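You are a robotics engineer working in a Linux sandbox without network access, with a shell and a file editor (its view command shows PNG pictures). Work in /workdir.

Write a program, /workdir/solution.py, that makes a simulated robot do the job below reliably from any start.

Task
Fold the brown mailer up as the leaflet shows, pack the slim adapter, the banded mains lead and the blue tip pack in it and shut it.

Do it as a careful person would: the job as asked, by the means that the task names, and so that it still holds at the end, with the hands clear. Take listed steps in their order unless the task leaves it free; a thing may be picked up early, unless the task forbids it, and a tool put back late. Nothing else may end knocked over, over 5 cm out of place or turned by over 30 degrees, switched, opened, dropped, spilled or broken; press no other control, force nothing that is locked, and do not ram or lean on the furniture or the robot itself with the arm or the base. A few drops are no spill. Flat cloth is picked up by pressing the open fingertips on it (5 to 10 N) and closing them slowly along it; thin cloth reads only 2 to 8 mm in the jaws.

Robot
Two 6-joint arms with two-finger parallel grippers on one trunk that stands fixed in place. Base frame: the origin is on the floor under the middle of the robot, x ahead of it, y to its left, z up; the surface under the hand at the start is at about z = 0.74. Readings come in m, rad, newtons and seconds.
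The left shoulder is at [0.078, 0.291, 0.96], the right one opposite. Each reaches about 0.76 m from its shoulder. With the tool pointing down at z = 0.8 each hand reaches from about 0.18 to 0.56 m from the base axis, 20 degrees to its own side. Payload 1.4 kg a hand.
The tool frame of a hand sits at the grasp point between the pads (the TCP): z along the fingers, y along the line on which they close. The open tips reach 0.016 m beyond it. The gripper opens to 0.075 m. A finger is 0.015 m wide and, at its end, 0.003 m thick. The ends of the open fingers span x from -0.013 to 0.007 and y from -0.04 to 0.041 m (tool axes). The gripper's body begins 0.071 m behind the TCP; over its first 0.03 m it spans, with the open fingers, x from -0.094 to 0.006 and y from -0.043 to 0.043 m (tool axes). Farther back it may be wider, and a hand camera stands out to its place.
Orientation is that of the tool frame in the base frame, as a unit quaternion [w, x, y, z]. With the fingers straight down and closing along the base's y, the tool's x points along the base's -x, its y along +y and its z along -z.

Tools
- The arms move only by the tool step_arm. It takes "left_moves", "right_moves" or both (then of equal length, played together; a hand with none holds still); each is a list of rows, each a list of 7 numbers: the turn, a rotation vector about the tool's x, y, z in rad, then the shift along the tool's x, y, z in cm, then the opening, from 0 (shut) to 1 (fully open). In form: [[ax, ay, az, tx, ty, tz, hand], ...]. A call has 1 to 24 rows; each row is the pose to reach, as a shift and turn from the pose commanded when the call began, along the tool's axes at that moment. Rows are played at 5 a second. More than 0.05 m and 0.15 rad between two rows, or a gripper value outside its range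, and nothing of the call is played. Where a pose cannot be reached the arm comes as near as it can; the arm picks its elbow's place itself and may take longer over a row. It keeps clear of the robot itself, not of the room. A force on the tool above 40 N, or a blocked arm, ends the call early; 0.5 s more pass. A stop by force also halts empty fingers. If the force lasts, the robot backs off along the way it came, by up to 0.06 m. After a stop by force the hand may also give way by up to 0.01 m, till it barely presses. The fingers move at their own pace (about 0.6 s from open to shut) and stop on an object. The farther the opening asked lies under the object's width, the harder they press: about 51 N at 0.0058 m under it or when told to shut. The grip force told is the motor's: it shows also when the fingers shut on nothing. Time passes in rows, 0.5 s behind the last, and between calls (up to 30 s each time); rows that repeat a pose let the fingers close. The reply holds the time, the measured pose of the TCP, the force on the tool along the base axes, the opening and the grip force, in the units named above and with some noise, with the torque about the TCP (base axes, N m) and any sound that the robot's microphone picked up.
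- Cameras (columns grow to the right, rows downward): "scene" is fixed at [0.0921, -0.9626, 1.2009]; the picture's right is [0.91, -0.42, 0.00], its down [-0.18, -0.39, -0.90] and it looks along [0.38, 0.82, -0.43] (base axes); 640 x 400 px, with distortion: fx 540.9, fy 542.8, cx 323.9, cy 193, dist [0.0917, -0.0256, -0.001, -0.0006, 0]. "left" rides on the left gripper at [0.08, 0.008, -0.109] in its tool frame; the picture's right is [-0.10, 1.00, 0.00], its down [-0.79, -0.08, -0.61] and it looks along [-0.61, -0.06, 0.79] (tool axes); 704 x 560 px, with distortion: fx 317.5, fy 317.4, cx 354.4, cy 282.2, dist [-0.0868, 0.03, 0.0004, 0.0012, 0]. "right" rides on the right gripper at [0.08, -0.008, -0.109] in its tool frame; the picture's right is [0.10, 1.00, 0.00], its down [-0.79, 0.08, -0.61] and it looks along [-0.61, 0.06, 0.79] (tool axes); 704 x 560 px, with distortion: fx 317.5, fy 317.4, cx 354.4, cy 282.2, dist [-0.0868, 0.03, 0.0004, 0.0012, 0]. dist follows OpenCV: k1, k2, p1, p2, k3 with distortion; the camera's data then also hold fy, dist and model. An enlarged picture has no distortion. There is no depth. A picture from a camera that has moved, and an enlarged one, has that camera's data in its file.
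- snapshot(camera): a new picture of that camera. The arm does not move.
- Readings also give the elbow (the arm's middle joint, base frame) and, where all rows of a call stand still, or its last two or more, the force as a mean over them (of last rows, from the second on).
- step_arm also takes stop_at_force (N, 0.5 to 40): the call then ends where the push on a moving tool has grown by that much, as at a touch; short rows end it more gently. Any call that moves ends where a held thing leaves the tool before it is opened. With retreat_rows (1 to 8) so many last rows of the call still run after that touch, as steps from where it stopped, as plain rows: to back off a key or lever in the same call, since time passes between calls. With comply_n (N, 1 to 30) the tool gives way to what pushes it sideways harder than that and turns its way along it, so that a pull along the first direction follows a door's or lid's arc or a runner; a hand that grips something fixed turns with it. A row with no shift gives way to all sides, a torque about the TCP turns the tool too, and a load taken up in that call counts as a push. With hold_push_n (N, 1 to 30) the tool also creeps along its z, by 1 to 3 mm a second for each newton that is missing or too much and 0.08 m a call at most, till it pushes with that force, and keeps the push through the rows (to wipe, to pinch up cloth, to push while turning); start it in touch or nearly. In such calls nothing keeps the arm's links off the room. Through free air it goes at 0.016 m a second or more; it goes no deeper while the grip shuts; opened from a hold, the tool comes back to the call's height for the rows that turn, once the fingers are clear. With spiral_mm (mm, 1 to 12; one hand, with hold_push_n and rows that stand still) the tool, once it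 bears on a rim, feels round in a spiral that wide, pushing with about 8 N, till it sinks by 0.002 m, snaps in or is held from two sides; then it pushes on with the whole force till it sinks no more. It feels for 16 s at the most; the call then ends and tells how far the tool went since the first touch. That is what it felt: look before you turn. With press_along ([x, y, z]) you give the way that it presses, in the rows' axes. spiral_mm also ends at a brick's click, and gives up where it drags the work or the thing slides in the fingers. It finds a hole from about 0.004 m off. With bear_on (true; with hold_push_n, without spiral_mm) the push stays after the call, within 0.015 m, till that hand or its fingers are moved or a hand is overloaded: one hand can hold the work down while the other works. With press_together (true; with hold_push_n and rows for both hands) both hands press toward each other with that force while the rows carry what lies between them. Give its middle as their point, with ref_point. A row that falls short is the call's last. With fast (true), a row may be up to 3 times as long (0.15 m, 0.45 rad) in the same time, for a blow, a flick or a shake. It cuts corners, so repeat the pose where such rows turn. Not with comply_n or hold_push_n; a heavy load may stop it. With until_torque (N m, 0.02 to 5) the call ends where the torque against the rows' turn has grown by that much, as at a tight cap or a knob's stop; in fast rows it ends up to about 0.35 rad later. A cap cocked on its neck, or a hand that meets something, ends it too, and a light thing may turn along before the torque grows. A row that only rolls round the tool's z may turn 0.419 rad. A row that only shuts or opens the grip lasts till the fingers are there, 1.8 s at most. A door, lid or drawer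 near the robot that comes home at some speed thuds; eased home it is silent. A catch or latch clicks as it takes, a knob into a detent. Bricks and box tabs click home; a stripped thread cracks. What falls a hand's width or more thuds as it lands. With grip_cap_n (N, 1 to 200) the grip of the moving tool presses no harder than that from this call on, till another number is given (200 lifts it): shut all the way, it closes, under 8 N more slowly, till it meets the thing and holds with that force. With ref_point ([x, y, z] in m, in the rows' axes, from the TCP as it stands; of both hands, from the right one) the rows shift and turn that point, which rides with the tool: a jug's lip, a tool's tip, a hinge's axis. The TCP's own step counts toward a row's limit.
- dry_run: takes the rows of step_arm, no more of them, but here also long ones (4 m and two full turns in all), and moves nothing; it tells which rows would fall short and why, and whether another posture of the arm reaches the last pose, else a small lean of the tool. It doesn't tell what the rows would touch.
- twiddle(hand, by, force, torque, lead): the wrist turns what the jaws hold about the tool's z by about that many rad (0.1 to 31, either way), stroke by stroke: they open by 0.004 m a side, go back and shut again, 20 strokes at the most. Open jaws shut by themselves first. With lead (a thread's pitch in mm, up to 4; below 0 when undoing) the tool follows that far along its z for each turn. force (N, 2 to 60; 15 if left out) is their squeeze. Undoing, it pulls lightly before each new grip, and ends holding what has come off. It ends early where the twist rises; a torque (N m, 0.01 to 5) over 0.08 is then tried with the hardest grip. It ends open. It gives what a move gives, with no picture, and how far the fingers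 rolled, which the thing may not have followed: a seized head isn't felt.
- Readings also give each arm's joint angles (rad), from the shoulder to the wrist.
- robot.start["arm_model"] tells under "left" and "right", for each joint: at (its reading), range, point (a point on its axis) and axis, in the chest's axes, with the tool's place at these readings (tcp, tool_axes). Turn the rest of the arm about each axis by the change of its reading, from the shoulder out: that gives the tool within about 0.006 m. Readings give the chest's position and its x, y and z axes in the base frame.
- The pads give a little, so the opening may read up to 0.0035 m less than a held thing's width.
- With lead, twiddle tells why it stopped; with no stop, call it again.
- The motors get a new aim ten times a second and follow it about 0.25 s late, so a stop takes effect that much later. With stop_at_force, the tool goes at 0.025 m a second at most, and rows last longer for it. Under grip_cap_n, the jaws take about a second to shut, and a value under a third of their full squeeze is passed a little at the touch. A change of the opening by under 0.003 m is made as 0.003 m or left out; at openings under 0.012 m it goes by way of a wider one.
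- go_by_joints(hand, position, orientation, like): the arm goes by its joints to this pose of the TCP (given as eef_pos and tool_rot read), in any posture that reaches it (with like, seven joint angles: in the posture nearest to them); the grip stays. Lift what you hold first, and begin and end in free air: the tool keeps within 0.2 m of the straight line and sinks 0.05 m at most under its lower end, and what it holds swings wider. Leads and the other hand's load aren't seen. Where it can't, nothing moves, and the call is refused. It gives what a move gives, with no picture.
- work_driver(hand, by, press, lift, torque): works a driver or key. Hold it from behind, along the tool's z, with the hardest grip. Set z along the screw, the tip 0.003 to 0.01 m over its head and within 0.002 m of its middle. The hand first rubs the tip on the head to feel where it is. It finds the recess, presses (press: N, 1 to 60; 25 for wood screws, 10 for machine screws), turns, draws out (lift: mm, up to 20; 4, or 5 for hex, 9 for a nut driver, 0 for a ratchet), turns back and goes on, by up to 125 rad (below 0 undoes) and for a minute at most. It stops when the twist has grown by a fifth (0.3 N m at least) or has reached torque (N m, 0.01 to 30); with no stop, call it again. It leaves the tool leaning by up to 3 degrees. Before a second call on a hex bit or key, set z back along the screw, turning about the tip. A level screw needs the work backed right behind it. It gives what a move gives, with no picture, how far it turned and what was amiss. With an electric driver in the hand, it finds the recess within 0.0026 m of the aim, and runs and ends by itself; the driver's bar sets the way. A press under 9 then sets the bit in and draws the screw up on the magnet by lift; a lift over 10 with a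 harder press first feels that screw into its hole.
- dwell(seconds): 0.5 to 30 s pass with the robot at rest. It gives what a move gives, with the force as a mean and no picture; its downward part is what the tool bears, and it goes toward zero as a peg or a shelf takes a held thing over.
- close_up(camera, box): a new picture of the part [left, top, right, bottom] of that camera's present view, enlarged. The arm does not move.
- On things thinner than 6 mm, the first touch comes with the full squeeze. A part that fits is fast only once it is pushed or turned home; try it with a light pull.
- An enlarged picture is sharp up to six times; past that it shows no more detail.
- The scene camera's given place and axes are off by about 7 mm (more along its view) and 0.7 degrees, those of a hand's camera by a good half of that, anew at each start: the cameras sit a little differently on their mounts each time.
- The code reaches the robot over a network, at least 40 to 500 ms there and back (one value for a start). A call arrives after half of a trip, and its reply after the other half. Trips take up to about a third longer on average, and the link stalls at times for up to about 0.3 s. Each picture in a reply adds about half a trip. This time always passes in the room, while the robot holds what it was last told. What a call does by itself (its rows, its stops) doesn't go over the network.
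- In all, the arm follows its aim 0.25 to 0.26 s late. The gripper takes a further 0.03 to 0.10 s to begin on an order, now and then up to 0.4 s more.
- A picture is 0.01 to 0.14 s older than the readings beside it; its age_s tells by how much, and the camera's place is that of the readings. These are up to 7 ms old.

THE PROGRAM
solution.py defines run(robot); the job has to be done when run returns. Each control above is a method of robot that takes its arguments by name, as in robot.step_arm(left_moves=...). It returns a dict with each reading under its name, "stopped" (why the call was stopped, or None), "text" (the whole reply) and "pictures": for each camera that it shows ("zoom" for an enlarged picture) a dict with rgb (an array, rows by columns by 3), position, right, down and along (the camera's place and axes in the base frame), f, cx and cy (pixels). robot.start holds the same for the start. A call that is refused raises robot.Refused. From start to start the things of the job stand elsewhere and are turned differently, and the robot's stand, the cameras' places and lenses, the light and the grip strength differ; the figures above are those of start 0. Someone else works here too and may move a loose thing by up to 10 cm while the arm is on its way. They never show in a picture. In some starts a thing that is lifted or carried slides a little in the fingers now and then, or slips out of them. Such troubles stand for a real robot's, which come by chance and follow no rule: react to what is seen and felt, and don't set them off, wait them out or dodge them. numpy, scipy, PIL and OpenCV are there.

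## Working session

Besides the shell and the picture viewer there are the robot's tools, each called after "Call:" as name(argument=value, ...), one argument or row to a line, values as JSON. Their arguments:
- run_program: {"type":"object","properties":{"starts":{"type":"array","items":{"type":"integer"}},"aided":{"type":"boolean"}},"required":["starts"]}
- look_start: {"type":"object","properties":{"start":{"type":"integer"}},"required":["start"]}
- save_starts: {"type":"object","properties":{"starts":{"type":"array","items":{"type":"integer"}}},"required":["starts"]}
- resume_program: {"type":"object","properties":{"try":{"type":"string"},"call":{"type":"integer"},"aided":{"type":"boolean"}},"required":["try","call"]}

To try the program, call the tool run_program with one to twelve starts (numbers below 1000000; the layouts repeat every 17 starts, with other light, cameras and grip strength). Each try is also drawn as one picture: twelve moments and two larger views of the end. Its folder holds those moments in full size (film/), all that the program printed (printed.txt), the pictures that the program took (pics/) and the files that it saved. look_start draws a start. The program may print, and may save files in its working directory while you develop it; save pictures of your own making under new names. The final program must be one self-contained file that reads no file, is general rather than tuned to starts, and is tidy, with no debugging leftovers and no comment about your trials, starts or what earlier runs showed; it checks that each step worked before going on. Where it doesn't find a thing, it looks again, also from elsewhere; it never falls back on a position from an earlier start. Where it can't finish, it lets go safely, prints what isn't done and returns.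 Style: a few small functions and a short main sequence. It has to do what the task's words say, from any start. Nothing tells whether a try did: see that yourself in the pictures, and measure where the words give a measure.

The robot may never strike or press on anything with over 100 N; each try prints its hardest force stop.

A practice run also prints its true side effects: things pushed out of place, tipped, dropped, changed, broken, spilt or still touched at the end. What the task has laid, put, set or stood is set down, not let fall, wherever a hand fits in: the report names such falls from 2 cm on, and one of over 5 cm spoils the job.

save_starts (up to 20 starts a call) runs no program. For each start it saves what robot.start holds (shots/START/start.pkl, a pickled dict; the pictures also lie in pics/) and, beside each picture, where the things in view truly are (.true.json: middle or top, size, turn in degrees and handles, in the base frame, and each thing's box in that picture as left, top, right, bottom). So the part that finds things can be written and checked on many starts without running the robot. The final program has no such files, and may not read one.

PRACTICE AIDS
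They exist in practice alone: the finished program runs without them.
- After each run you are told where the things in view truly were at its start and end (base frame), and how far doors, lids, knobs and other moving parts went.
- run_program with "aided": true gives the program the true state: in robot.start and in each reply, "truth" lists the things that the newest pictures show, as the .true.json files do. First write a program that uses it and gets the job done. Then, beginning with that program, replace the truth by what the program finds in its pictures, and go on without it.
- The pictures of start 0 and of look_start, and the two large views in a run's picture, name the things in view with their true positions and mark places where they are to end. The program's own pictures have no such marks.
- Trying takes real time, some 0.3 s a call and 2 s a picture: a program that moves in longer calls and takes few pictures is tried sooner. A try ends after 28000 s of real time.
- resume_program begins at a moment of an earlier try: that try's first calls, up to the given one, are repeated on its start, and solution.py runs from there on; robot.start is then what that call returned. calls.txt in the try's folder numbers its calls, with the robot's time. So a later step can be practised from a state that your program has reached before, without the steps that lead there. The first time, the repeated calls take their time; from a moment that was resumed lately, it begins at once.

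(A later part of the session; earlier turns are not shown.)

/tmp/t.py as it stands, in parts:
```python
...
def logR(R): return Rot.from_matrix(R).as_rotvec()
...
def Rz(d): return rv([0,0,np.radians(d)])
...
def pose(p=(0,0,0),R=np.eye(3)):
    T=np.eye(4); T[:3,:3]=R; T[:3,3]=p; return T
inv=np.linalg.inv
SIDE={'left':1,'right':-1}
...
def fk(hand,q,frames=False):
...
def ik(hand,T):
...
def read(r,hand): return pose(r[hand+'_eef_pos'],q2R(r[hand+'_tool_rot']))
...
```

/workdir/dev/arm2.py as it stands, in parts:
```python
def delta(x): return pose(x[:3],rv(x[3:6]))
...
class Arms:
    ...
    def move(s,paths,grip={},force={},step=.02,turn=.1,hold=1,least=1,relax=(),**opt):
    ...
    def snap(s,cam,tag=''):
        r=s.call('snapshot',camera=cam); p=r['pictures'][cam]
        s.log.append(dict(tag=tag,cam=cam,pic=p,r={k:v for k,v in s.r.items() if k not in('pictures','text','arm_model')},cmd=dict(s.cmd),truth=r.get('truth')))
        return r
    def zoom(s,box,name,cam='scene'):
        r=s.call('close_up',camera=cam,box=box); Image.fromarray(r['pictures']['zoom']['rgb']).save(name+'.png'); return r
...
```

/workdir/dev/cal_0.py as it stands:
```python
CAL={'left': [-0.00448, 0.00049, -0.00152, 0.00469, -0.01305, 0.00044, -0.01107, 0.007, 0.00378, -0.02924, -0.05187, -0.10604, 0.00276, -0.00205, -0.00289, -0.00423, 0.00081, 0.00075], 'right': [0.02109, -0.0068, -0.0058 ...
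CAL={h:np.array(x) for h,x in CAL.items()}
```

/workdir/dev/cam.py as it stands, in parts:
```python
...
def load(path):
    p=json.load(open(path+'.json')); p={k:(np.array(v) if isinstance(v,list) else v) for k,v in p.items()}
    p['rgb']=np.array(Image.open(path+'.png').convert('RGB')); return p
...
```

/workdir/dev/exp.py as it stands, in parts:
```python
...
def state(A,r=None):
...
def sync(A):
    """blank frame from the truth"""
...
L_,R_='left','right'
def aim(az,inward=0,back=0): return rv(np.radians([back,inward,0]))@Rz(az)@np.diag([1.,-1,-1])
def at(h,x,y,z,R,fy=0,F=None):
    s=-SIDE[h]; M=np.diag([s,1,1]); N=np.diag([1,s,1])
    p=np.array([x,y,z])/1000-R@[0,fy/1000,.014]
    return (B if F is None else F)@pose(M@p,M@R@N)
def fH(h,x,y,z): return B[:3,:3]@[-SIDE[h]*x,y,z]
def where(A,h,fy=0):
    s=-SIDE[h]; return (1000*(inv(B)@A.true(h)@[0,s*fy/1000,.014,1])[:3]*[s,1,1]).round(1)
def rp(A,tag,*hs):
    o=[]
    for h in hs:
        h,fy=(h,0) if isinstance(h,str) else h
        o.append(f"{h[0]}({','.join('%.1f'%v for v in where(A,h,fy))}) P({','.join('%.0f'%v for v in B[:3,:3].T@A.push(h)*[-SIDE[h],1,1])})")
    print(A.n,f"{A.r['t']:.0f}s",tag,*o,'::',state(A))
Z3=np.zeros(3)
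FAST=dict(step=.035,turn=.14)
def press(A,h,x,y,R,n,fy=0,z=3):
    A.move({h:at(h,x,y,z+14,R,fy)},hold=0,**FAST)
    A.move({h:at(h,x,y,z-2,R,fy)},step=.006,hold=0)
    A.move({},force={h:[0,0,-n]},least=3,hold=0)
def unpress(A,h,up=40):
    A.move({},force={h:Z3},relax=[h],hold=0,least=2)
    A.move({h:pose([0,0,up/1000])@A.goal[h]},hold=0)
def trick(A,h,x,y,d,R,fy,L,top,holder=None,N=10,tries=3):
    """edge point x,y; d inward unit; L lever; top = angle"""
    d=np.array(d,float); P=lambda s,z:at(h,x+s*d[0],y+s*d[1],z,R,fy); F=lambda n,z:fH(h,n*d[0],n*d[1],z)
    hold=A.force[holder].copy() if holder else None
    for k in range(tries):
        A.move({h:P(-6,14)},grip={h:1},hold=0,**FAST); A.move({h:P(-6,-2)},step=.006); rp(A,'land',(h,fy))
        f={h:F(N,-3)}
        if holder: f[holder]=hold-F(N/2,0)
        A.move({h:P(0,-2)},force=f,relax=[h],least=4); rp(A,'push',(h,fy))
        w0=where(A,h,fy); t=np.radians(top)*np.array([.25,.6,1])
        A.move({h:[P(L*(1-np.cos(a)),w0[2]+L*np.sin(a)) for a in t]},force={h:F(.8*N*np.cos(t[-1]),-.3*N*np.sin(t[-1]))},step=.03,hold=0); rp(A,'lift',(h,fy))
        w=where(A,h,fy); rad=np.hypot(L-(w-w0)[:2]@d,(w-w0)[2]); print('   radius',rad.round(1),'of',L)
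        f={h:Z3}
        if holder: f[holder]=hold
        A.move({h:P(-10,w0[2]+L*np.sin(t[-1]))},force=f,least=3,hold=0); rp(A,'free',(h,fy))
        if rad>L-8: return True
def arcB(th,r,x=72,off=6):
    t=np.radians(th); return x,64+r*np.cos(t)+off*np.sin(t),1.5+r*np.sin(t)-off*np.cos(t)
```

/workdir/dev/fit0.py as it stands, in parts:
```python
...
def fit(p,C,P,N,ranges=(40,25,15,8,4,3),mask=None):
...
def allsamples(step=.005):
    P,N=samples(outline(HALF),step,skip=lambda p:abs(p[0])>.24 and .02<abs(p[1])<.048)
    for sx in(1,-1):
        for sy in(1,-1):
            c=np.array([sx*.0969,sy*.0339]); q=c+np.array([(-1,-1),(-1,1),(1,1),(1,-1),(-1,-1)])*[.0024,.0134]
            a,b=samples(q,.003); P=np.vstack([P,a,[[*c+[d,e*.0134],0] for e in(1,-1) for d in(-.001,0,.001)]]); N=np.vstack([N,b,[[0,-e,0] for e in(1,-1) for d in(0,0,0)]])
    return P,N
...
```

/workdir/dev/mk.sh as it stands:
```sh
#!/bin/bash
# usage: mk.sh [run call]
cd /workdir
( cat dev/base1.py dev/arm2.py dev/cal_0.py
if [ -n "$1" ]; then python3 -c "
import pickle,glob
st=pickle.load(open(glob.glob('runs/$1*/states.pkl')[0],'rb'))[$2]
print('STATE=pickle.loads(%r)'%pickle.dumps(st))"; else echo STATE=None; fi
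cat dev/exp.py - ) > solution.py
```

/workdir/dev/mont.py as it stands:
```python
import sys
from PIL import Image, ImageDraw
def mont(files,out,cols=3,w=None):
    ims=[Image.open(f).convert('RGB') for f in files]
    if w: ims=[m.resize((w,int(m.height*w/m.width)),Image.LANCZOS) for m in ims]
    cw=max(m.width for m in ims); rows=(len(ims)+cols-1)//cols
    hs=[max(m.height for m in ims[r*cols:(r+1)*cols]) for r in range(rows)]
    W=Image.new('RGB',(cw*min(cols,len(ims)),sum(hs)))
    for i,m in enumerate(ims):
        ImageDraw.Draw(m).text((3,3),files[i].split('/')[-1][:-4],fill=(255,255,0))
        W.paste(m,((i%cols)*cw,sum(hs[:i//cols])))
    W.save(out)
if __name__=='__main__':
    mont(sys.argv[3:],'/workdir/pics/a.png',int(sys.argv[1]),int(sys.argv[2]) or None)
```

Call:
resume_program(
  try="025_start0",
  call=27,
  aided=true,
)

```text
start 0: the program ran to its end; ended at 125 s after 42 calls; force stops 0; side effects: sample box is still touched; picture: runs/031_start0/film.png
truly, at the start (base frame, m): brown mailer middle [0.366, -0.027, 0.741], turned -78.0 degrees; slim adapter middle [0.411, 0.278, 0.753], turned -7.0 degrees; brown mailer inside top [0.37, -0.026, 0.743], turned -78.0 degrees; banded mains lead middle [0.544, 0.354, 0.749], turned -165.0 degrees; blue tip pack middle [0.369, -0.336, 0.749], turned -59.0 degrees; brown mailer right front ear middle [0.299, -0.173, 0.741], turned to -0.0 degrees (shut 90.0, open 0.0); brown mailer right outer wall middle [0.395, -0.161, 0.741], turned to 0.0 degrees (shut 90.0, open 0.0); brown mailer front wall middle [0.27, -0.047, 0.741], turned to 0.0 degrees (shut 90.0, open 0.0); brown mailer left inner wall middle [0.321, 0.18, 0.741], turned to 0.0 degrees (shut 90.0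, open 0.0); brown mailer left wall top middle [0.328, 0.144, 0.741], turned to 0.0 degrees (shut 90.0, open 0.0); brown mailer right wall top middle [0.403, -0.197, 0.741], turned to 0.0 degrees (shut 90.0, open 0.0); brown mailer left outer wall middle [0.336, 0.108, 0.741], turned to 0.0 degrees (shut 90.0, open 0.0); brown mailer left front ear middle [0.244, 0.079, 0.741], turned to -0.0 degrees (shut 90.0, open 0.0); brown mailer right inner wall middle [0.411, -0.233, 0.741], turned to 0.0 degrees (shut 90.0, open 0.0); brown mailer right back ear middle [0.488, -0.132, 0.741], turned to 0.0 degrees (shut 90.0, open 0.0); brown mailer left back ear middle [0.433, 0.12, 0.741], turned to 0.0 degrees (shut 90.0, open 0.0)
truly, at the end (base frame, m): brown mailer middle [0.398, -0.007, 0.741], turned -84.0 degrees; slim adapter middle [0.338, 0.4, 0.753], turned -7.0 degrees; brown mailer inside top [0.402, -0.007, 0.743], turned -84.0 degrees; banded mains lead middle [0.544, 0.354, 0.749], turned -165.0 degrees; blue tip pack middle [0.369, -0.336, 0.749], turned -59.0 degrees; brown mailer left outer wall middle [0.382, 0.129, 0.742], turned to 0.0 degrees (shut 90.0, open 0.0); brown mailer back wall middle [0.495, 0.003, 0.741], turned to 0.0 degrees (shut 90.0, open 0.0); brown mailer left back ear middle [0.48, 0.131, 0.742], turned to 0.1 degrees (shut 90.0, open 0.0); brown mailer left wall top middle [0.378, 0.167, 0.742], turned to 0.4 degrees (shut 90.0, open 0.0); brown mailer front wall middle [0.3, -0.018, 0.742], turned to 0.6 degrees (shut 90.0, open 0.0); brown mailer right front ear middle [0.316, -0.146, 0.742], turned to 0.0 degrees (shut 90.0, open 0.0); brown mailer left front ear middle [0.287, 0.11, 0.742], turned to 0.1 degrees (shut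 90.0, open 0.0); brown mailer left inner wall middle [0.374, 0.203, 0.742], turned to -0.0 degrees (shut 90.0, open 0.0); brown mailer right outer wall middle [0.413, -0.144, 0.742], turned to 0.0 degrees (shut 90.0, open 0.0); brown mailer left lid wing middle [0.579, 0.131, 0.742], turned to 0.0 degrees (shut 90.0, open 0.0); brown mailer lid middle [0.591, 0.014, 0.742], turned to -0.0 degrees (shut 90.0, open 0.0)
truly, parts that move: brown mailer right front ear turns from 90 (shut) to 0 (open) degrees: -0 at the start, -0 to 0.1 on the way, 0 at the end; brown mailer right outer wall turns from 90 (shut) to 0 (open) degrees: 0 at the start, 0 to 0.2 on the way, 0 at the end; brown mailer front wall turns from 90 (shut) to 0 (open) degrees: 0 at the start, 0 to 0.7 on the way, 0.6 at the end; brown mailer left inner wall turns from 90 (shut) to 0 (open) degrees: 0 at the start, 0 to 0 on the way, -0 at the end; brown mailer left wall top turns from 90 (shut) to 0 (open) degrees: 0 at the start, 0 to 0.5 on the way, 0.4 at the end; brown mailer right wall top turns from 90 (shut) to 0 (open) degrees: 0 at the start, 0 to 0.6 on the way, 0.5 at the end; brown mailer left outer wall turns from 90 (shut) to 0 (open) degrees: 0 at the start, 0 to 0.1 on the way, 0 at the end; brown mailer left front ear turns from 90 (shut) to 0 (open) degrees: -0 at the start, -0 to 0.1 on the way, 0.1 at the end
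67s land r(54.3,-138.3,-0.9) P(-0,1,-3) :: box 0,0,1 y-89 t0 | Ltop 0 | Rtop 1
34 69s push r(58.3,-125.9,0.2) P(-1,9,-4) :: box 1,1,1 y-89 t0 | Ltop 0 | Rtop 1
35 70s lift r(37.0,-88.2,42.8) P(1,-0,2) :: box 2,4,1 y-87 t0 | F 1 | Ltop 0 | Rtop 1
   radius 52.3 of 68
36 72s free r(47.8,-131.1,33.8) P(1,-2,1) :: box 2,4,1 y-87 t0 | F 1 | Ltop 0
38 75s land r(57.6,-134.6,-0.8) P(-0,1,-6) :: box 2,4,1 y-87 t0 | F 1 | Ltop 0 | Rtop 1
39 77s push r(60.3,-120.3,0.1) P(-1,8,-3) :: box 3,5,1 y-87 t0 | F 1 | Ltop 0 | Rtop 1
40 78s lift r(44.2,-91.9,42.7) P(0,0,3) :: box 5,9,1 y-85 t0 | Ltop 0
   radius 58.2 of 68
41 80s free r(47.2,-132.8,32.7) P(1,-2,-0) :: box 5,9,1 y-85 t0 | Ltop 0
43 83s land r(57.2,-133.8,-0.9) P(-0,1,-5) :: box 5,9,1 y-85 t0 | Ltop 0
44 85s push r(58.6,-113.6,0.8) P(-1,6,-1) :: box 5,10,1 y-84 t0 | Rtop 0
45 86s lift r(36.1,-85.6,43.2) P(1,-0,1) :: box 5,10,1 y-84 t0 | F 1
   radius 58.3 of 68
46 88s free r(47.6,-130.5,35.2) P(1,-2,0) :: box 5,10,1 y-84 t0 | F 1
47 90s down r(57.9,-138.1,3.4) P(-1,0,-2) :: box 5,10,1 y-84 t0 | F 1
48 92s in r(57.3,-124.8,4.9) P(-0,0,-2) :: box 5,10,1 y-84 t0 | F 1 | Rtop 0
49 94s F25 r(56.5,-113.7,23.5) P(1,-2,4) :: box 5,10,1 y-84 t0 | F 1 | Rtop 0
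50 95s F45 r(57.1,-100.8,36.2) P(1,-2,4) :: box 5,10,1 y-84 t0 | F 1 | Rtop 0
51 96s F70 r(59.0,-82.1,46.1) P(0,-0,-1) :: box 5,10,1 y-84 t0 | F 1 | Rtop 0
52 98s F90 r(57.6,-65.5,48.7) P(0,-0,-1) :: box 5,10,1 y-84 t0 | F 1 | Rtop 0
53 100s F120 r(57.1,-40.6,43.4) P(-0,0,-1) :: box 5,10,1 y-84 t0 | F 1 | Rtop 0
54 102s F140 r(57.6,-26.8,32.3) P(0,-0,2) :: box 5,10,1 y-84 t0 | F 1 | Rtop 0
55 103s F168 r(70.5,-34.1,2.5) P(-1,2,-6) :: box 5,10,1 y-84 t0 | F 1 | Rtop 0
57 107s off r(56.7,-88.9,87.9) P(2,-3,6) :: box 5,10,1 y-84 t0 | F 1
   look F box 5,10,1 y-84 t0 | F 1
59 110s ear r(136.5,-82.8,31.1) P(-1,1,-2) :: box 5,11,1 y-84 t0 | F 1 | Rtop 0
60 112s ear r(135.1,-56.9,32.3) P(0,-1,0) :: box 5,11,1 y-84 t0 | F 1 | Rtop 0
61 113s ear r(127.6,-41.6,31.2) P(1,-1,2) :: box 5,11,1 y-84 t0 | Rtop 0 | F 1
62 115s ear r(103.3,-27.8,32.0) P(0,-0,0) :: box 5,11,1 y-84 t0 | F 1 | Rtop 0
63 117s ear r(71.5,-27.2,30.7) P(0,-0,0) :: box 5,11,1 y-84 t0 | F 1 | Rtop 0
   look ear box 5,11,1 y-84 t0 | F 1 | Rtop 0
65 119s ear r(65.2,-56.7,31.6) P(1,-0,0) :: box 5,11,1 y-84 t0 | F 1 | Rtop 0
66 121s pinch r(65.4,-61.0,30.3) P(1,-0,2) :: box 5,11,1 y-84 t0 | F 1 | Rtop 0
0.0
68 124s off r(65.7,-66.8,94.5) P(2,-1,4) :: box 5,11,1 y-84 t0 | F 1
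   look ear box 5,11,1 y-84 t0 | F 1
```

```bash
cd /workdir; cat >> dev/exp.py <<'EOF'
def mount(h):
    s=SIDE[h]; R=np.array([[-.0975*s,.9952,0],[-.787,-.077*s,-.612],[-.609,-.0597*s,.791]]).T; u,_,vt=np.linalg.svd(R); return pose([.08,.008*s,-.109],u@vt)
def tipzoom(A,h,fy,name,w=50,x=.003):
    Y=(inv(mount(h))@[x,-SIDE[h]*fy/1000,.014,1])[:3]; u=354+317*Y[0]/Y[2]; v=282+317*Y[1]/Y[2]
    A.zoom([int(u-w),int(v-w*.8),int(u+w),int(v+w*.8)],f'z{A.n:03d}_{name}',h)
def ang(A,n='front wall'):
    for t in A.r['truth']:
        if t['name']=='brown mailer '+n: return t['now']
EOF
dev/mk.sh 031 33 <<'EOF'
def main(A):
    h=R_; o=aim(0,0,12); fy=37.5; hold=A.force[L_].copy()
    P=lambda s,z:at(h,55,-132+s,z,o,fy); F=lambda n,z:fH(h,0,n,z)
    rp(A,'land',(h,fy)); tipzoom(A,h,fy,'land'); A.snap(h)
    for N,dn in ((2,0),(4,-1),(6,-2),(8,-3),(10,-3),(10,-8),(6,-8),(6,0),(3,0)):
        A.move({h:P(0,-2)},force={h:F(N,dn),L_:hold-F(N/2,0)},relax=[h],least=2); rp(A,f'N{N}',(h,fy)); tipzoom(A,h,fy,f'N{N}_{-dn}'); A.snap(h)
    for z in (1,3):
        A.move({h:P(0,z)},step=.002); rp(A,f'z{z}',(h,fy)); tipzoom(A,h,fy,f'z{z}')
EOF
```

```text
(no output)
```

Call:
resume_program(
  try="031_start0",
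  call=33,
  aided=true,
)

```text
start 0: the program ran to its end; ended at 100 s after 33 calls; force stops 0; side effects: sample box is still touched; sample box front is still touched; picture: runs/032_start0/film.png
truly, at the start (base frame, m): brown mailer middle [0.366, -0.027, 0.741], turned -78.0 degrees; slim adapter middle [0.411, 0.278, 0.753], turned -7.0 degrees; brown mailer inside top [0.37, -0.026, 0.743], turned -78.0 degrees; banded mains lead middle [0.544, 0.354, 0.749], turned -165.0 degrees; blue tip pack middle [0.369, -0.336, 0.749], turned -59.0 degrees; brown mailer right front ear middle [0.299, -0.173, 0.741], turned to -0.0 degrees (shut 90.0, open 0.0); brown mailer right outer wall middle [0.395, -0.161, 0.741], turned to 0.0 degrees (shut 90.0, open 0.0); brown mailer front wall middle [0.27, -0.047, 0.741], turned to 0.0 degrees (shut 90.0, open 0.0); brown mailer left inner wall middle [0.321, 0.18, 0.741], turned to 0.0 degrees (shut 90.0, open 0.0); brown mailer left wall top middle [0.328, 0.144, 0.741], turned to 0.0 degrees (shut 90.0, open 0.0); brown mailer right wall top middle [0.403, -0.197, 0.741], turned to 0.0 degrees (shut 90.0, open 0.0); brown mailer left outer wall middle [0.336, 0.108, 0.741], turned to 0.0 degrees (shut 90.0, open 0.0); brown mailer left front ear middle [0.244, 0.079, 0.741], turned to -0.0 degrees (shut 90.0, open 0.0); brown mailer right inner wall middle [0.411, -0.233, 0.741], turned to 0.0 degrees (shut 90.0, open 0.0); brown mailer right back ear middle [0.488, -0.132, 0.741], turned to 0.0 degrees (shut 90.0, open 0.0); brown mailer left back ear middle [0.433, 0.12, 0.741], turned to 0.0 degrees (shut 90.0, open 0.0)
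truly, at the end (base frame, m): brown mailer middle [0.388, -0.003, 0.741], turned -88.0 degrees; slim adapter middle [0.338, 0.4, 0.753], turned -7.0 degrees; brown mailer inside top [0.392, -0.003, 0.743], turned -88.0 degrees; banded mains lead middle [0.544, 0.354, 0.749], turned -165.0 degrees; blue tip pack middle [0.369, -0.336, 0.749], turned -59.0 degrees; brown mailer front wall middle [0.291, -0.006, 0.742], turned to 0.6 degrees (shut 90.0, open 0.0); brown mailer right front ear middle [0.295, -0.134, 0.742], turned to 0.0 degrees (shut 90.0, open 0.0); brown mailer left outer wall middle [0.385, 0.134, 0.742], turned to 0.0 degrees (shut 90.0, open 0.0); brown mailer back wall middle [0.487, -0.001, 0.741], turned to 0.0 degrees (shut 90.0, open 0.0); brown mailer left back ear middle [0.482, 0.128, 0.742], turned to 0.1 degrees (shut 90.0, open 0.0); brown mailer left wall top middle [0.384, 0.172, 0.742], turned to 0.4 degrees (shut 90.0, open 0.0); brown mailer right outer wall middle [0.392, -0.141, 0.742], turned to 0.1 degrees (shut 90.0, open 0.0); brown mailer left front ear middle [0.288, 0.123, 0.742], turned to 0.1 degrees (shut 90.0, open 0.0); brown mailer left inner wall middle [0.383, 0.208, 0.742], turned to -0.0 degrees (shut 90.0, open 0.0); brown mailer right wall top middle [0.393, -0.178, 0.742], turned to 0.6 degrees (shut 90.0, open 0.0); brown mailer left lid wing middle [0.581, 0.119, 0.742], turned to 0.0 degrees (shut 90.0, open 0.0)
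truly, parts that move: brown mailer right front ear turns from 90 (shut) to 0 (open) degrees: -0 at the start, -0 to 0.1 on the way, 0 at the end; brown mailer right outer wall turns from 90 (shut) to 0 (open) degrees: 0 at the start, 0 to 0.1 on the way, 0.1 at the end; brown mailer front wall turns from 90 (shut) to 0 (open) degrees: 0 at the start, 0 to 0.6 on the way, 0.6 at the end; brown mailer left inner wall turns from 90 (shut) to 0 (open) degrees: 0 at the start, 0 to 0 on the way, -0 at the end; brown mailer left wall top turns from 90 (shut) to 0 (open) degrees: 0 at the start, 0 to 0.5 on the way, 0.4 at the end; brown mailer right wall top turns from 90 (shut) to 0 (open) degrees: 0 at the start, 0 to 0.6 on the way, 0.6 at the end; brown mailer left outer wall turns from 90 (shut) to 0 (open) degrees: 0 at the start, 0 to 0.1 on the way, 0 at the end; brown mailer left front ear turns from 90 (shut) to 0 (open) degrees: -0 at the start, -0 to 0.1 on the way, 0.1 at the end
   B [0.387, -0.002, 0.741] -89.4
33 67s land r(55.5,-137.6,-0.9) P(-0,1,-3) :: box -0,0,1 y-89 t0 | Ltop 0 | Rtop 1
36 70s N2 r(53.2,-129.8,1.2) P(0,2,-2) :: box -0,0,1 y-89 t0 | Ltop 0 | Rtop 1
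39 73s N4 r(53.8,-128.7,1.3) P(-0,4,-2) :: box -0,0,1 y-89 t0 | Ltop 0 | Rtop 1
42 76s N6 r(54.2,-128.3,1.2) P(-0,6,-3) :: box -0,0,1 y-89 t0 | Ltop 0 | Rtop 1
45 79s N8 r(55.3,-126.6,0.8) P(-0,7,-2) :: box 1,1,1 y-89 t0 | Ltop 0 | Rtop 1
48 82s N10 r(56.7,-124.9,1.0) P(-1,9,-2) :: box 1,1,1 y-89 t0 | Ltop 0 | Rtop 1
51 85s N10 r(56.5,-125.9,-0.2) P(-0,9,-7) :: box 1,1,1 y-89 t0 | Ltop 0 | Rtop 1
54 88s N6 r(55.2,-127.2,-0.8) P(-0,5,-7) :: box 1,1,1 y-89 t0 | Ltop 0 | Rtop 1
57 91s N6 r(55.8,-125.7,0.4) P(-0,5,1) :: box 1,1,1 y-89 t0 | Rtop 1
60 94s N3 r(54.9,-126.7,-0.0) P(-0,2,0) :: box 1,1,1 y-89 t0 | Rtop 1
63 97s z1 r(54.8,-126.3,0.8) P(0,1,4) :: box 1,1,1 y-88 t0 | Rtop 1
65 99s z3 r(54.7,-126.1,1.8) P(0,1,4) :: box 1,1,1 y-88 t0 | F 0 | Rtop 1
```

```bash
cd /workdir; python3 dev/mont.py 4 400 runs/032_start0/z0*.png
```

```text
(no output)
```

View /workdir/pics/a.png

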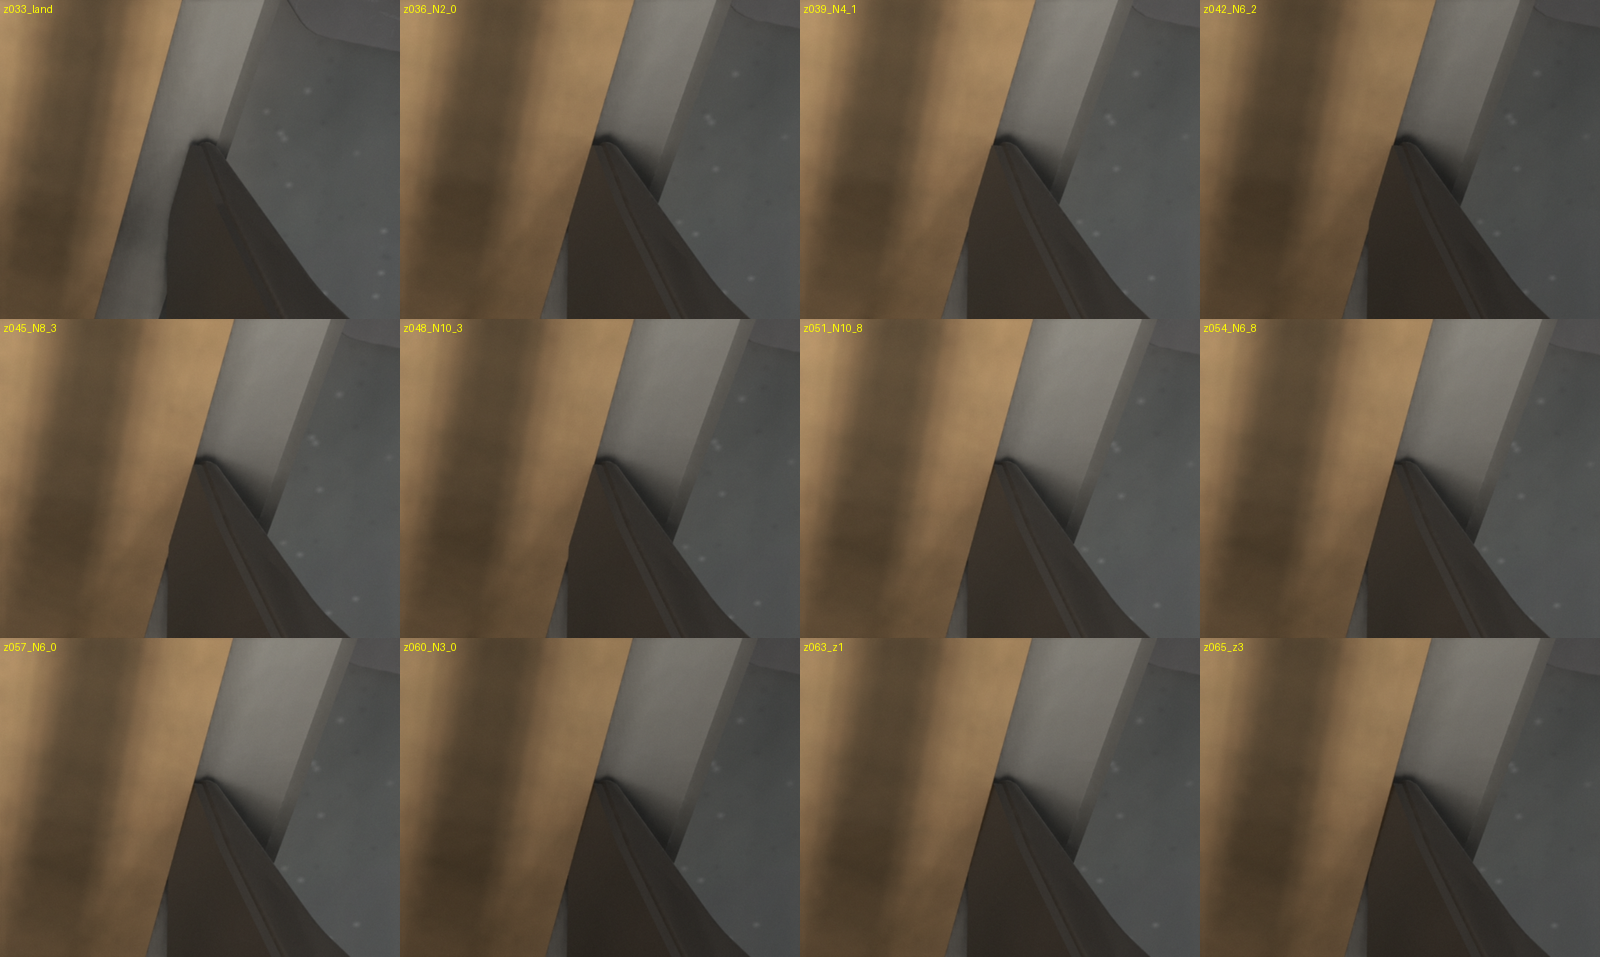

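```bash
cd /workdir/dev; cat > pnp.py <<'EOF'
from fit0 import *
import sys
exec(open('arm2.py').read()); exec(open('cal_0.py').read())
log=pickle.load(open(f'../runs/{sys.argv[1]}/log.pkl','rb'))
B=pose([.387,-.002,.743],Rz(-89.4)); P,N=allsamples(.003)
for e in log:
    h=e['cam']; p={k:(np.array(v) if isinstance(v,list) else v) for k,v in e['pic'].items()}
    o=pose([.06,.3*SIDE[h],.96]); T=o@delta(CAL[h][:6])@inv(o)@fk(h,ik(h,read(e['r'],h))+CAL[h][6:12]); M=mount(h)@delta(CAL[h][12:18])
    C,n,er=fit(p,inv(B)@T@M,P,N,ranges=(20,10,5,3,3)); Tt=C@inv(M); tip=[0,.0375,.014,1]
    print(n,round(er,2),'read',(1000*(inv(B)@T@tip)[:3]+[0,0,3]).round(1),'pnp',(1000*(Tt@tip)[:3]+[0,0,3]).round(1),'rot',np.degrees(logR(Tt[:3,:3]@(inv(B)@T)[:3,:3].T)).round(1))
EOF
python3 pnp.py 032_start0; cat tops.py | head -30
```

```text
191 0.28 read [  55.3 -137.7   -0.9] pnp [  54.9 -137.7    0.2] rot [-0.2  0.1 -0.3]
217 0.25 read [  53.1 -129.8    1.2] pnp [  51.  -132.     1.9] rot [-0.4  0.1  0.1]
213 0.25 read [  53.7 -128.7    1.3] pnp [  50.8 -131.8    1.9] rot [-0.6  0.3  0.1]
214 0.29 read [  54.1 -128.3    1.2] pnp [  50.5 -131.8    1.8] rot [-0.7  0.4  0.1]
223 0.24 read [  55.2 -126.6    0.8] pnp [  50.  -131.8    1.4] rot [-0.7  0.4 -0.2]
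221 0.24 read [  56.6 -125.     1. ] pnp [  49.7 -131.7    1.3] rot [-0.9  0.5 -0.5]
212 0.24 read [  56.4 -126.    -0.2] pnp [  49.8 -131.8    0.6] rot [-0.8  0.6 -0.6]
215 0.26 read [  55.1 -127.3   -0.8] pnp [  49.8 -131.8    0.6] rot [-0.5  0.3 -0.7]
216 0.26 read [  55.7 -125.8    0.4] pnp [  49.8 -131.8    0.6] rot [-0.8  0.4 -0.7]
214 0.26 read [  54.8 -126.8   -0. ] pnp [  49.8 -131.9    0.6] rot [-0.6  0.2 -0.7]
from fit0 import *
P,N=allsamples()
ims=[]
res=.003
X,Y=np.meshgrid(np.arange(.65,-.65,-res),np.arange(1.0,0.05,-res)); W=np.stack([Y,X,0*X+.742],-1)
for s in range(17):
    B=blank_pose(s); im=np.zeros(X.shape+(3,),np.uint8)
    for h in ['scene','left','right']:
        p=load(f'../shots/{s}/pics/000_{h}'); C=campose(p); m=np.ones(p['rgb'].shape[:2],np.uint8)
        if h!='scene':
            C=B@fit(p,inv(B)@C,P,N)[0]; m=(~handmask(p)).astype(np.uint8); m[380:]=0
        uv=pj(p,C,W).astype(np.float32); Yc=(W-C[:3,3])@C[:3,:3]
        a=cv2.remap(p['rgb'],uv[...,0],uv[...,1],cv2.INTER_LINEAR); k=(cv2.remap(m,uv[...,0],uv[...,1],cv2.INTER_NEAREST)>0)&(np.hypot(Yc[...,0],Yc[...,1])<1.7*Yc[...,2])
        if h=='left': k&=(X>0)|(im.sum(2)==0)
        if h=='right': k&=(X<=0)|(im.sum(2)==0)
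        im[k]=a[k]
    for x in np.arange(.1,1,.1):
        for y in np.arange(-.6,.61,.1): cv2.circle(im,(int((.65-y)/res),int((1-x)/res)),2 if abs(x-.4)<.01 and abs(y)<.01 else 1,(255,0,0),-1)
    cv2.putText(im,str(s),(5,20),0,.7,(255,255,0),2); ims.append(im)
ims+=[0*im]*3
Image.fromarray(np.vstack([np.hstack(ims[i*4:i*4+4]) for i in range(5)])).save('../pics/a.png')
```

```bash
cd /workdir; dev/mk.sh 031 33 <<'EOF'
def main(A):
    h=R_; hold=A.force[L_].copy(); fy=37.5
    for az,i,b,n0,n1,st in [(0,0,12,6,6,.002),(0,0,4,6,6,.002),(0,0,4,4,4,.005),(0,0,-4,6,6,.002),(0,0,22,6,6,.002),(0,0,4,8,8,.01)]:
        o=aim(az,i,b); P=lambda s,z:at(h,55,-132+s,z,o,fy); F=lambda n,z:fH(h,0,n,z)
        A.move({h:P(-5,15)},force={h:Z3,L_:hold},grip={h:1},**FAST); A.move({h:P(-5,-2)},step=.006)
        A.move({h:P(0,-2)},force={h:F(n0,-1),L_:hold-F(n0*.6,0)},relax=[h],least=3,hold=0)
        A.move({},force={h:F(n0,-9)},least=2); out=[where(A,h,fy)[1:]]; A.snap(h,f'{b} seat {ang(A)}')
        A.move({},force={h:F(n1,0)},least=2); out+=[where(A,h,fy)[1:],ang(A)]; A.snap(h,f'{b} unload {ang(A)}')
        for z in (4,9):
            A.move({h:P(0,z)},step=st); w=where(A,h,fy); out+=[w[1:],ang(A)]; A.snap(h,f'{b} z{z} {ang(A)}')
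            if w[1]>-115: break
        print(A.n,(az,i,b,n0,n1),*out,state(A)[:22])
        A.move({h:P(-5,9)},force={h:Z3,L_:hold},least=3)
EOF
cd dev; python3 - <<'EOF'
s=open('pnp.py').read()
s=s.replace("print(n,","print(e['tag'],'|',n,").replace("P,N=allsamples(.003)","P,N=allsamples(.003); k=P[:,1]>-.0665; P,N=P[k],N[k]")
open('pnp.py','w').write(s)
EOF
```

```text
(no output)
```

Call:
resume_program(
  try="031_start0",
  call=33,
  aided=true,
)

```text
start 0: the program ran to its end; ended at 155 s after 68 calls; force stops 0; side effects: sample box is still touched; sample box front is still touched; picture: runs/033_start0/film.png
truly, at the start (base frame, m): brown mailer middle [0.366, -0.027, 0.741], turned -78.0 degrees; slim adapter middle [0.411, 0.278, 0.753], turned -7.0 degrees; brown mailer inside top [0.37, -0.026, 0.743], turned -78.0 degrees; banded mains lead middle [0.544, 0.354, 0.749], turned -165.0 degrees; blue tip pack middle [0.369, -0.336, 0.749], turned -59.0 degrees; brown mailer right front ear middle [0.299, -0.173, 0.741], turned to -0.0 degrees (shut 90.0, open 0.0); brown mailer right outer wall middle [0.395, -0.161, 0.741], turned to 0.0 degrees (shut 90.0, open 0.0); brown mailer front wall middle [0.27, -0.047, 0.741], turned to 0.0 degrees (shut 90.0, open 0.0); brown mailer left inner wall middle [0.321, 0.18, 0.741], turned to 0.0 degrees (shut 90.0, open 0.0); brown mailer left wall top middle [0.328, 0.144, 0.741], turned to 0.0 degrees (shut 90.0, open 0.0); brown mailer right wall top middle [0.403, -0.197, 0.741], turned to 0.0 degrees (shut 90.0, open 0.0); brown mailer left outer wall middle [0.336, 0.108, 0.741], turned to 0.0 degrees (shut 90.0, open 0.0); brown mailer left front ear middle [0.244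, 0.079, 0.741], turned to -0.0 degrees (shut 90.0, open 0.0); brown mailer right inner wall middle [0.411, -0.233, 0.741], turned to 0.0 degrees (shut 90.0, open 0.0); brown mailer right back ear middle [0.488, -0.132, 0.741], turned to 0.0 degrees (shut 90.0, open 0.0); brown mailer left back ear middle [0.433, 0.12, 0.741], turned to 0.0 degrees (shut 90.0, open 0.0)
truly, at the end (base frame, m): brown mailer middle [0.388, -0.003, 0.741], turned -89.0 degrees; slim adapter middle [0.338, 0.4, 0.753], turned -7.0 degrees; brown mailer inside top [0.392, -0.003, 0.743], turned -89.0 degrees; banded mains lead middle [0.544, 0.354, 0.749], turned -165.0 degrees; blue tip pack middle [0.369, -0.336, 0.749], turned -59.0 degrees; brown mailer front wall middle [0.29, -0.005, 0.741], turned to -0.0 degrees (shut 90.0, open 0.0); brown mailer right front ear middle [0.294, -0.134, 0.742], turned to 0.0 degrees (shut 90.0, open 0.0); brown mailer left outer wall middle [0.385, 0.134, 0.742], turned to 0.0 degrees (shut 90.0, open 0.0); brown mailer back wall middle [0.486, -0.001, 0.741], turned to 0.0 degrees (shut 90.0, open 0.0); brown mailer left back ear middle [0.482, 0.128, 0.742], turned to 0.1 degrees (shut 90.0, open 0.0); brown mailer right outer wall middle [0.391, -0.141, 0.742], turned to 0.0 degrees (shut 90.0, open 0.0); brown mailer left front ear middle [0.289, 0.124, 0.742], turned to 0.1 degrees (shut 90.0, open 0.0); brown mailer right wall top middle [0.391, -0.178, 0.742], turned to 0.6 degrees (shut 90.0, open 0.0); brown mailer left inner wall middle [0.384, 0.209, 0.742], turned to -0.0 degrees (shut 90.0, open 0.0); brown mailer left lid wing middle [0.581, 0.118, 0.742], turned to 0.0 degrees (shut 90.0, open 0.0); brown mailer lid middle [0.582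, 0.001, 0.742], turned to -0.0 degrees (shut 90.0, open 0.0)
truly, parts that move: brown mailer right front ear turns from 90 (shut) to 0 (open) degrees: -0 at the start, -0 to 0.1 on the way, 0 at the end; brown mailer right outer wall turns from 90 (shut) to 0 (open) degrees: 0 at the start, 0 to 0 on the way, 0 at the end; brown mailer front wall turns from 90 (shut) to 0 (open) degrees: 0 at the start, 0 to 4.1 on the way, -0 at the end; brown mailer left inner wall turns from 90 (shut) to 0 (open) degrees: 0 at the start, 0 to 0 on the way, -0 at the end; brown mailer left wall top turns from 90 (shut) to 0 (open) degrees: 0 at the start, 0 to 0.5 on the way, 0.4 at the end; brown mailer right wall top turns from 90 (shut) to 0 (open) degrees: 0 at the start, 0 to 0.6 on the way, 0.6 at the end; brown mailer left outer wall turns from 90 (shut) to 0 (open) degrees: 0 at the start, 0 to 0.1 on the way, 0 at the end; brown mailer left front ear turns from 90 (shut) to 0 (open) degrees: -0 at the start, -0 to 0.1 on the way, 0.1 at the end
   B [0.387, -0.002, 0.741] -89.4
44 (0, 0, 12, 6, 6) [-129.3   -1. ] [-127.7    0.3] 0.0 [-126.8    3.2] 1.7 [-126.6    5.3] 3.1 box 1,-0,1 y-89 t0 | F
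56 (0, 0, 4, 6, 6) [-132.1   -1.2] [-126.6   -0.2] 0.8 [-125.8    1.7] 1.3 [-125.5    5.1] 4.1 box 1,1,1 y-89 t0 | F 
68 (0, 0, 4, 4, 4) [-128.7   -1.7] [-127.3   -0.4] 1.0 [-126.5    3. ] 3.0 [-126.4    4.1] 3.6 box 1,1,1 y-89 t0 | F 
   NOTE 77 ['right hand out of reach, approached as far as the arm can: row 1 (row 1: the arm would meet the other arm; short by 0.015 m and 0.017 rad)']
78 (0, 0, -4, 6, 6) [-106.3    0.9] [-105.4    2. ] -0.0 [-105.3    2. ] -0.0 box 1,1,1 y-89 t0 | Rt
90 (0, 0, 22, 6, 6) [-127.1    0.1] [-124.3    1.9] -0.0 [-116.6    3.7] -0.0 [-114.1    4.1] -0.0 box 1,1,1 y-89 t0 | Rt
100 (0, 0, 4, 8, 8) [-115.9   -0.3] [-114.7    1.1] -0.0 [-113.8    2.4] -0.0 box 1,1,1 y-89 t0 | Rt
```

```bash
cd /workdir/dev; python3 pnp.py 033_start0
```

```text
12 seat 0.0 | 142 0.26 read [  56.5 -129.3   -1. ] pnp [  53.7 -131.9    1. ] rot [-0.5  0.1  0.1]
12 unload 0.0 | 136 0.26 read [  56.8 -127.7    0.3] pnp [  53.7 -131.9    1. ] rot [-0.8  0.4  0.2]
12 z4 1.7 | 141 0.2 read [  57.  -126.8    3.2] pnp [  53.7 -132.     3.1] rot [-1.   0.2  0.2]
12 z9 3.1 | 151 0.2 read [  57.3 -126.6    5.3] pnp [  53.7 -132.     4.9] rot [-0.9  0.4 -0.1]
4 seat 0.8 | 102 0.28 read [  57.5 -132.1   -1.2] pnp [  53.9 -135.5   -1.3] rot [-0.1  0.2  0. ]
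4 unload 0.8 | 107 0.26 read [  58.5 -126.6   -0.2] pnp [  53.9 -131.5   -1.4] rot [-0.2  0.1 -0.2]
4 z4 1.3 | 108 0.24 read [  58.1 -125.9    1.7] pnp [  53.9 -131.5   -0.4] rot [-0.4  0.1 -0.3]
4 z9 4.1 | 108 0.22 read [  58.6 -125.6    5.1] pnp [  53.8 -131.5    2.9] rot [-0.5  0.1 -0.3]
4 seat 1.0 | 108 0.26 read [  55.3 -128.8   -1.7] pnp [  51.4 -131.7   -0.7] rot [-0.1 -0.  -0.3]
4 unload 1.0 | 107 0.25 read [  55.7 -127.4   -0.4] pnp [  51.4 -131.7   -0.6] rot [-0.3 -0.  -0.3]
4 z4 3.0 | 107 0.21 read [  55.5 -126.5    3. ] pnp [  51.4 -131.7    1.6] rot [-0.3  0.  -0.4]
4 z9 3.6 | 108 0.26 read [  55.7 -126.5    4.1] pnp [  51.4 -131.6    2.1] rot [-0.3  0.  -0.4]
-4 seat -0.0 | 110 0.27 read [  45.7 -106.4    0.9] pnp [  42.4 -109.2    2. ] rot [ 0.2 -0.2 -0.4]
-4 unload -0.0 | 110 0.24 read [  46.1 -105.5    2. ] pnp [  42.3 -109.1    2. ] rot [ 0.1 -0.1 -0.4]
-4 z4 -0.0 | 110 0.24 read [  46.1 -105.3    2. ] pnp [  42.2 -108.9    2. ] rot [ 0.1 -0.1 -0.4]
22 seat -0.0 | 200 0.24 read [  51.  -127.2    0.1] pnp [  47.8 -129.1    3.9] rot [-0.1 -0.2 -0.2]
22 unload -0.0 | 197 0.2 read [  51.9 -124.3    1.9] pnp [  47.8 -129.     4.1] rot [-0.6  0.  -0.1]
22 z4 -0.0 | 213 0.19 read [  50.6 -116.7    3.7] pnp [  46.8 -120.1    4.7] rot [-0.5  0.2 -0.3]
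22 z9 -0.0 | 204 0.2 read [  48.6 -114.1    4.1] pnp [  45.5 -118.1    5. ] rot [-0.6 -0.  -0.2]
4 seat -0.0 | 125 0.28 read [  54.1 -115.9   -0.3] pnp [  49.8 -119.5    3.2] rot [-0.5  0.2 -0.4]
4 unload -0.0 | 126 0.3 read [  54.5 -114.7    1.1] pnp [  49.8 -119.5    3.1] rot [-0.6  0.3 -0.3]
4 z4 -0.0 | 126 0.28 read [  54.5 -113.9    2.4] pnp [  49.7 -119.4    3.1] rot [-0.8  0.3 -0.3]
```

```bash
cd /workdir; python3 - <<'EOF'
s=open('dev/exp.py').read()
a=s.index('def trick('); b=s.index('def arcB')
s=s[:a]+'''def trick(A,h,x,y,d,R,fy,L,top,holder=None,N=11,D=7,tries=3,skew=0,name='front wall',step=.006):
    """edge point x,y; d inward unit; L lever; top = angle"""
    d=np.array(d,float); e=d+skew*np.array([-d[1],d[0]]); P=lambda s,z:at(h,x+s*d[0],y+s*d[1],z,R,fy); F=lambda n,z:fH(h,n*e[0],n*e[1],z)
    hold=A.force[holder].copy(); S=lambda:((where(A,h,fy)[:2]-[x,y])@d).round(1); Z=lambda:where(A,h,fy)[2]
    for k in range(tries):
        A.move({h:P(-5,12)},grip={h:1},hold=0,**FAST); A.move({h:P(-5,-3)},step=.006); o=['land',S(),Z()]
        A.move({h:P(0,-3)},force={h:F(N,-D),holder:hold-F(N*.3,0)},relax=[h],least=4); o+=['seat',S(),Z()]
        A.move({},force={h:F(6,0)},least=2,hold=0); o+=['unl',S(),Z()]
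        s0,z0=S(),Z(); t=np.radians(top)*np.array([.25,.6,1])
        A.move({h:[P(L*(1-np.cos(a)),z0+L*np.sin(a)) for a in t]},step=step); o+=['lift',S(),Z(),'ang',ang(A,name)]
        rad=np.hypot(L-S()+s0,Z()-z0); print(A.n,name,*o,'dr',(rad-L).round(1),state(A).split('|')[0])
        A.move({h:P(-10,z0+L*np.sin(t[-1]))},force={h:Z3,holder:hold},least=3,hold=0)
        if rad>L-8: return True
'''+s[b:]
open('dev/exp.py','w').write(s)
EOF
dev/mk.sh 025 27 <<'EOF'
def main(A):
  for h,g in((R_,L_),(L_,R_)):
    oh=aim(-20,25,0); o=aim(0,0,5); n='right' if h==R_ else 'left'
    A.move({g:at(g,55,42,50,oh),h:at(h,70,-138,50,o,37.5)},grip={g:0,h:1},**FAST)
    press(A,g,55,42,oh,14)
    for D in (7,5,9):
        trick(A,h,70,-132,(0,1),o,37.5,68,8,g,D=D,tries=1,skew=.3)
        A.move({h:[at(h,70,-125,12,o,37.5),at(h,70,-125,-2,o,37.5),at(h,70,-125,15,o,37.5)]},step=.008,hold=0)
    o=aim(-90,5,10); A.move({h:[at(h,150,-100,50,aim(-45,5,10)),at(h,250,0,50,o,-37.5)]},**FAST)
    unpress(A,g); A.move({g:at(g,55,0,30,oh)},hold=0); press(A,g,55,0,oh,14)
    for D in (7,9):
        trick(A,h,244.3,0,(-1,0),o,-37.5,141,6,g,D=D,tries=1,name=n+' outer wall')
        A.move({h:[at(h,237,0,15,o,-37.5),at(h,237,0,-2,o,-37.5),at(h,237,0,15,o,-37.5)]},step=.008,hold=0)
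    unpress(A,g); oh=aim(-45,20,10); A.move({g:at(g,50,98,30,oh),h:at(h,165,92,40,o,-37.5)},hold=0); press(A,g,50,98,oh,14)
    for D in (7,9):
        trick(A,h,160,92,(-1,0),o,-37.5,60,8,g,D=D,tries=1,name=n+' back ear')
        A.move({h:[at(h,153,92,12,o,-37.5),at(h,153,92,-2,o,-37.5),at(h,153,92,15,o,-37.5)]},step=.008,hold=0)
    unpress(A,g); A.move({h:at(h,150,0,80,aim(-45,10,0)),g:at(g,150,0,80,aim(-45,10,0))},hold=0,**FAST); sync(A)
EOF
```

```text
(no output)
```

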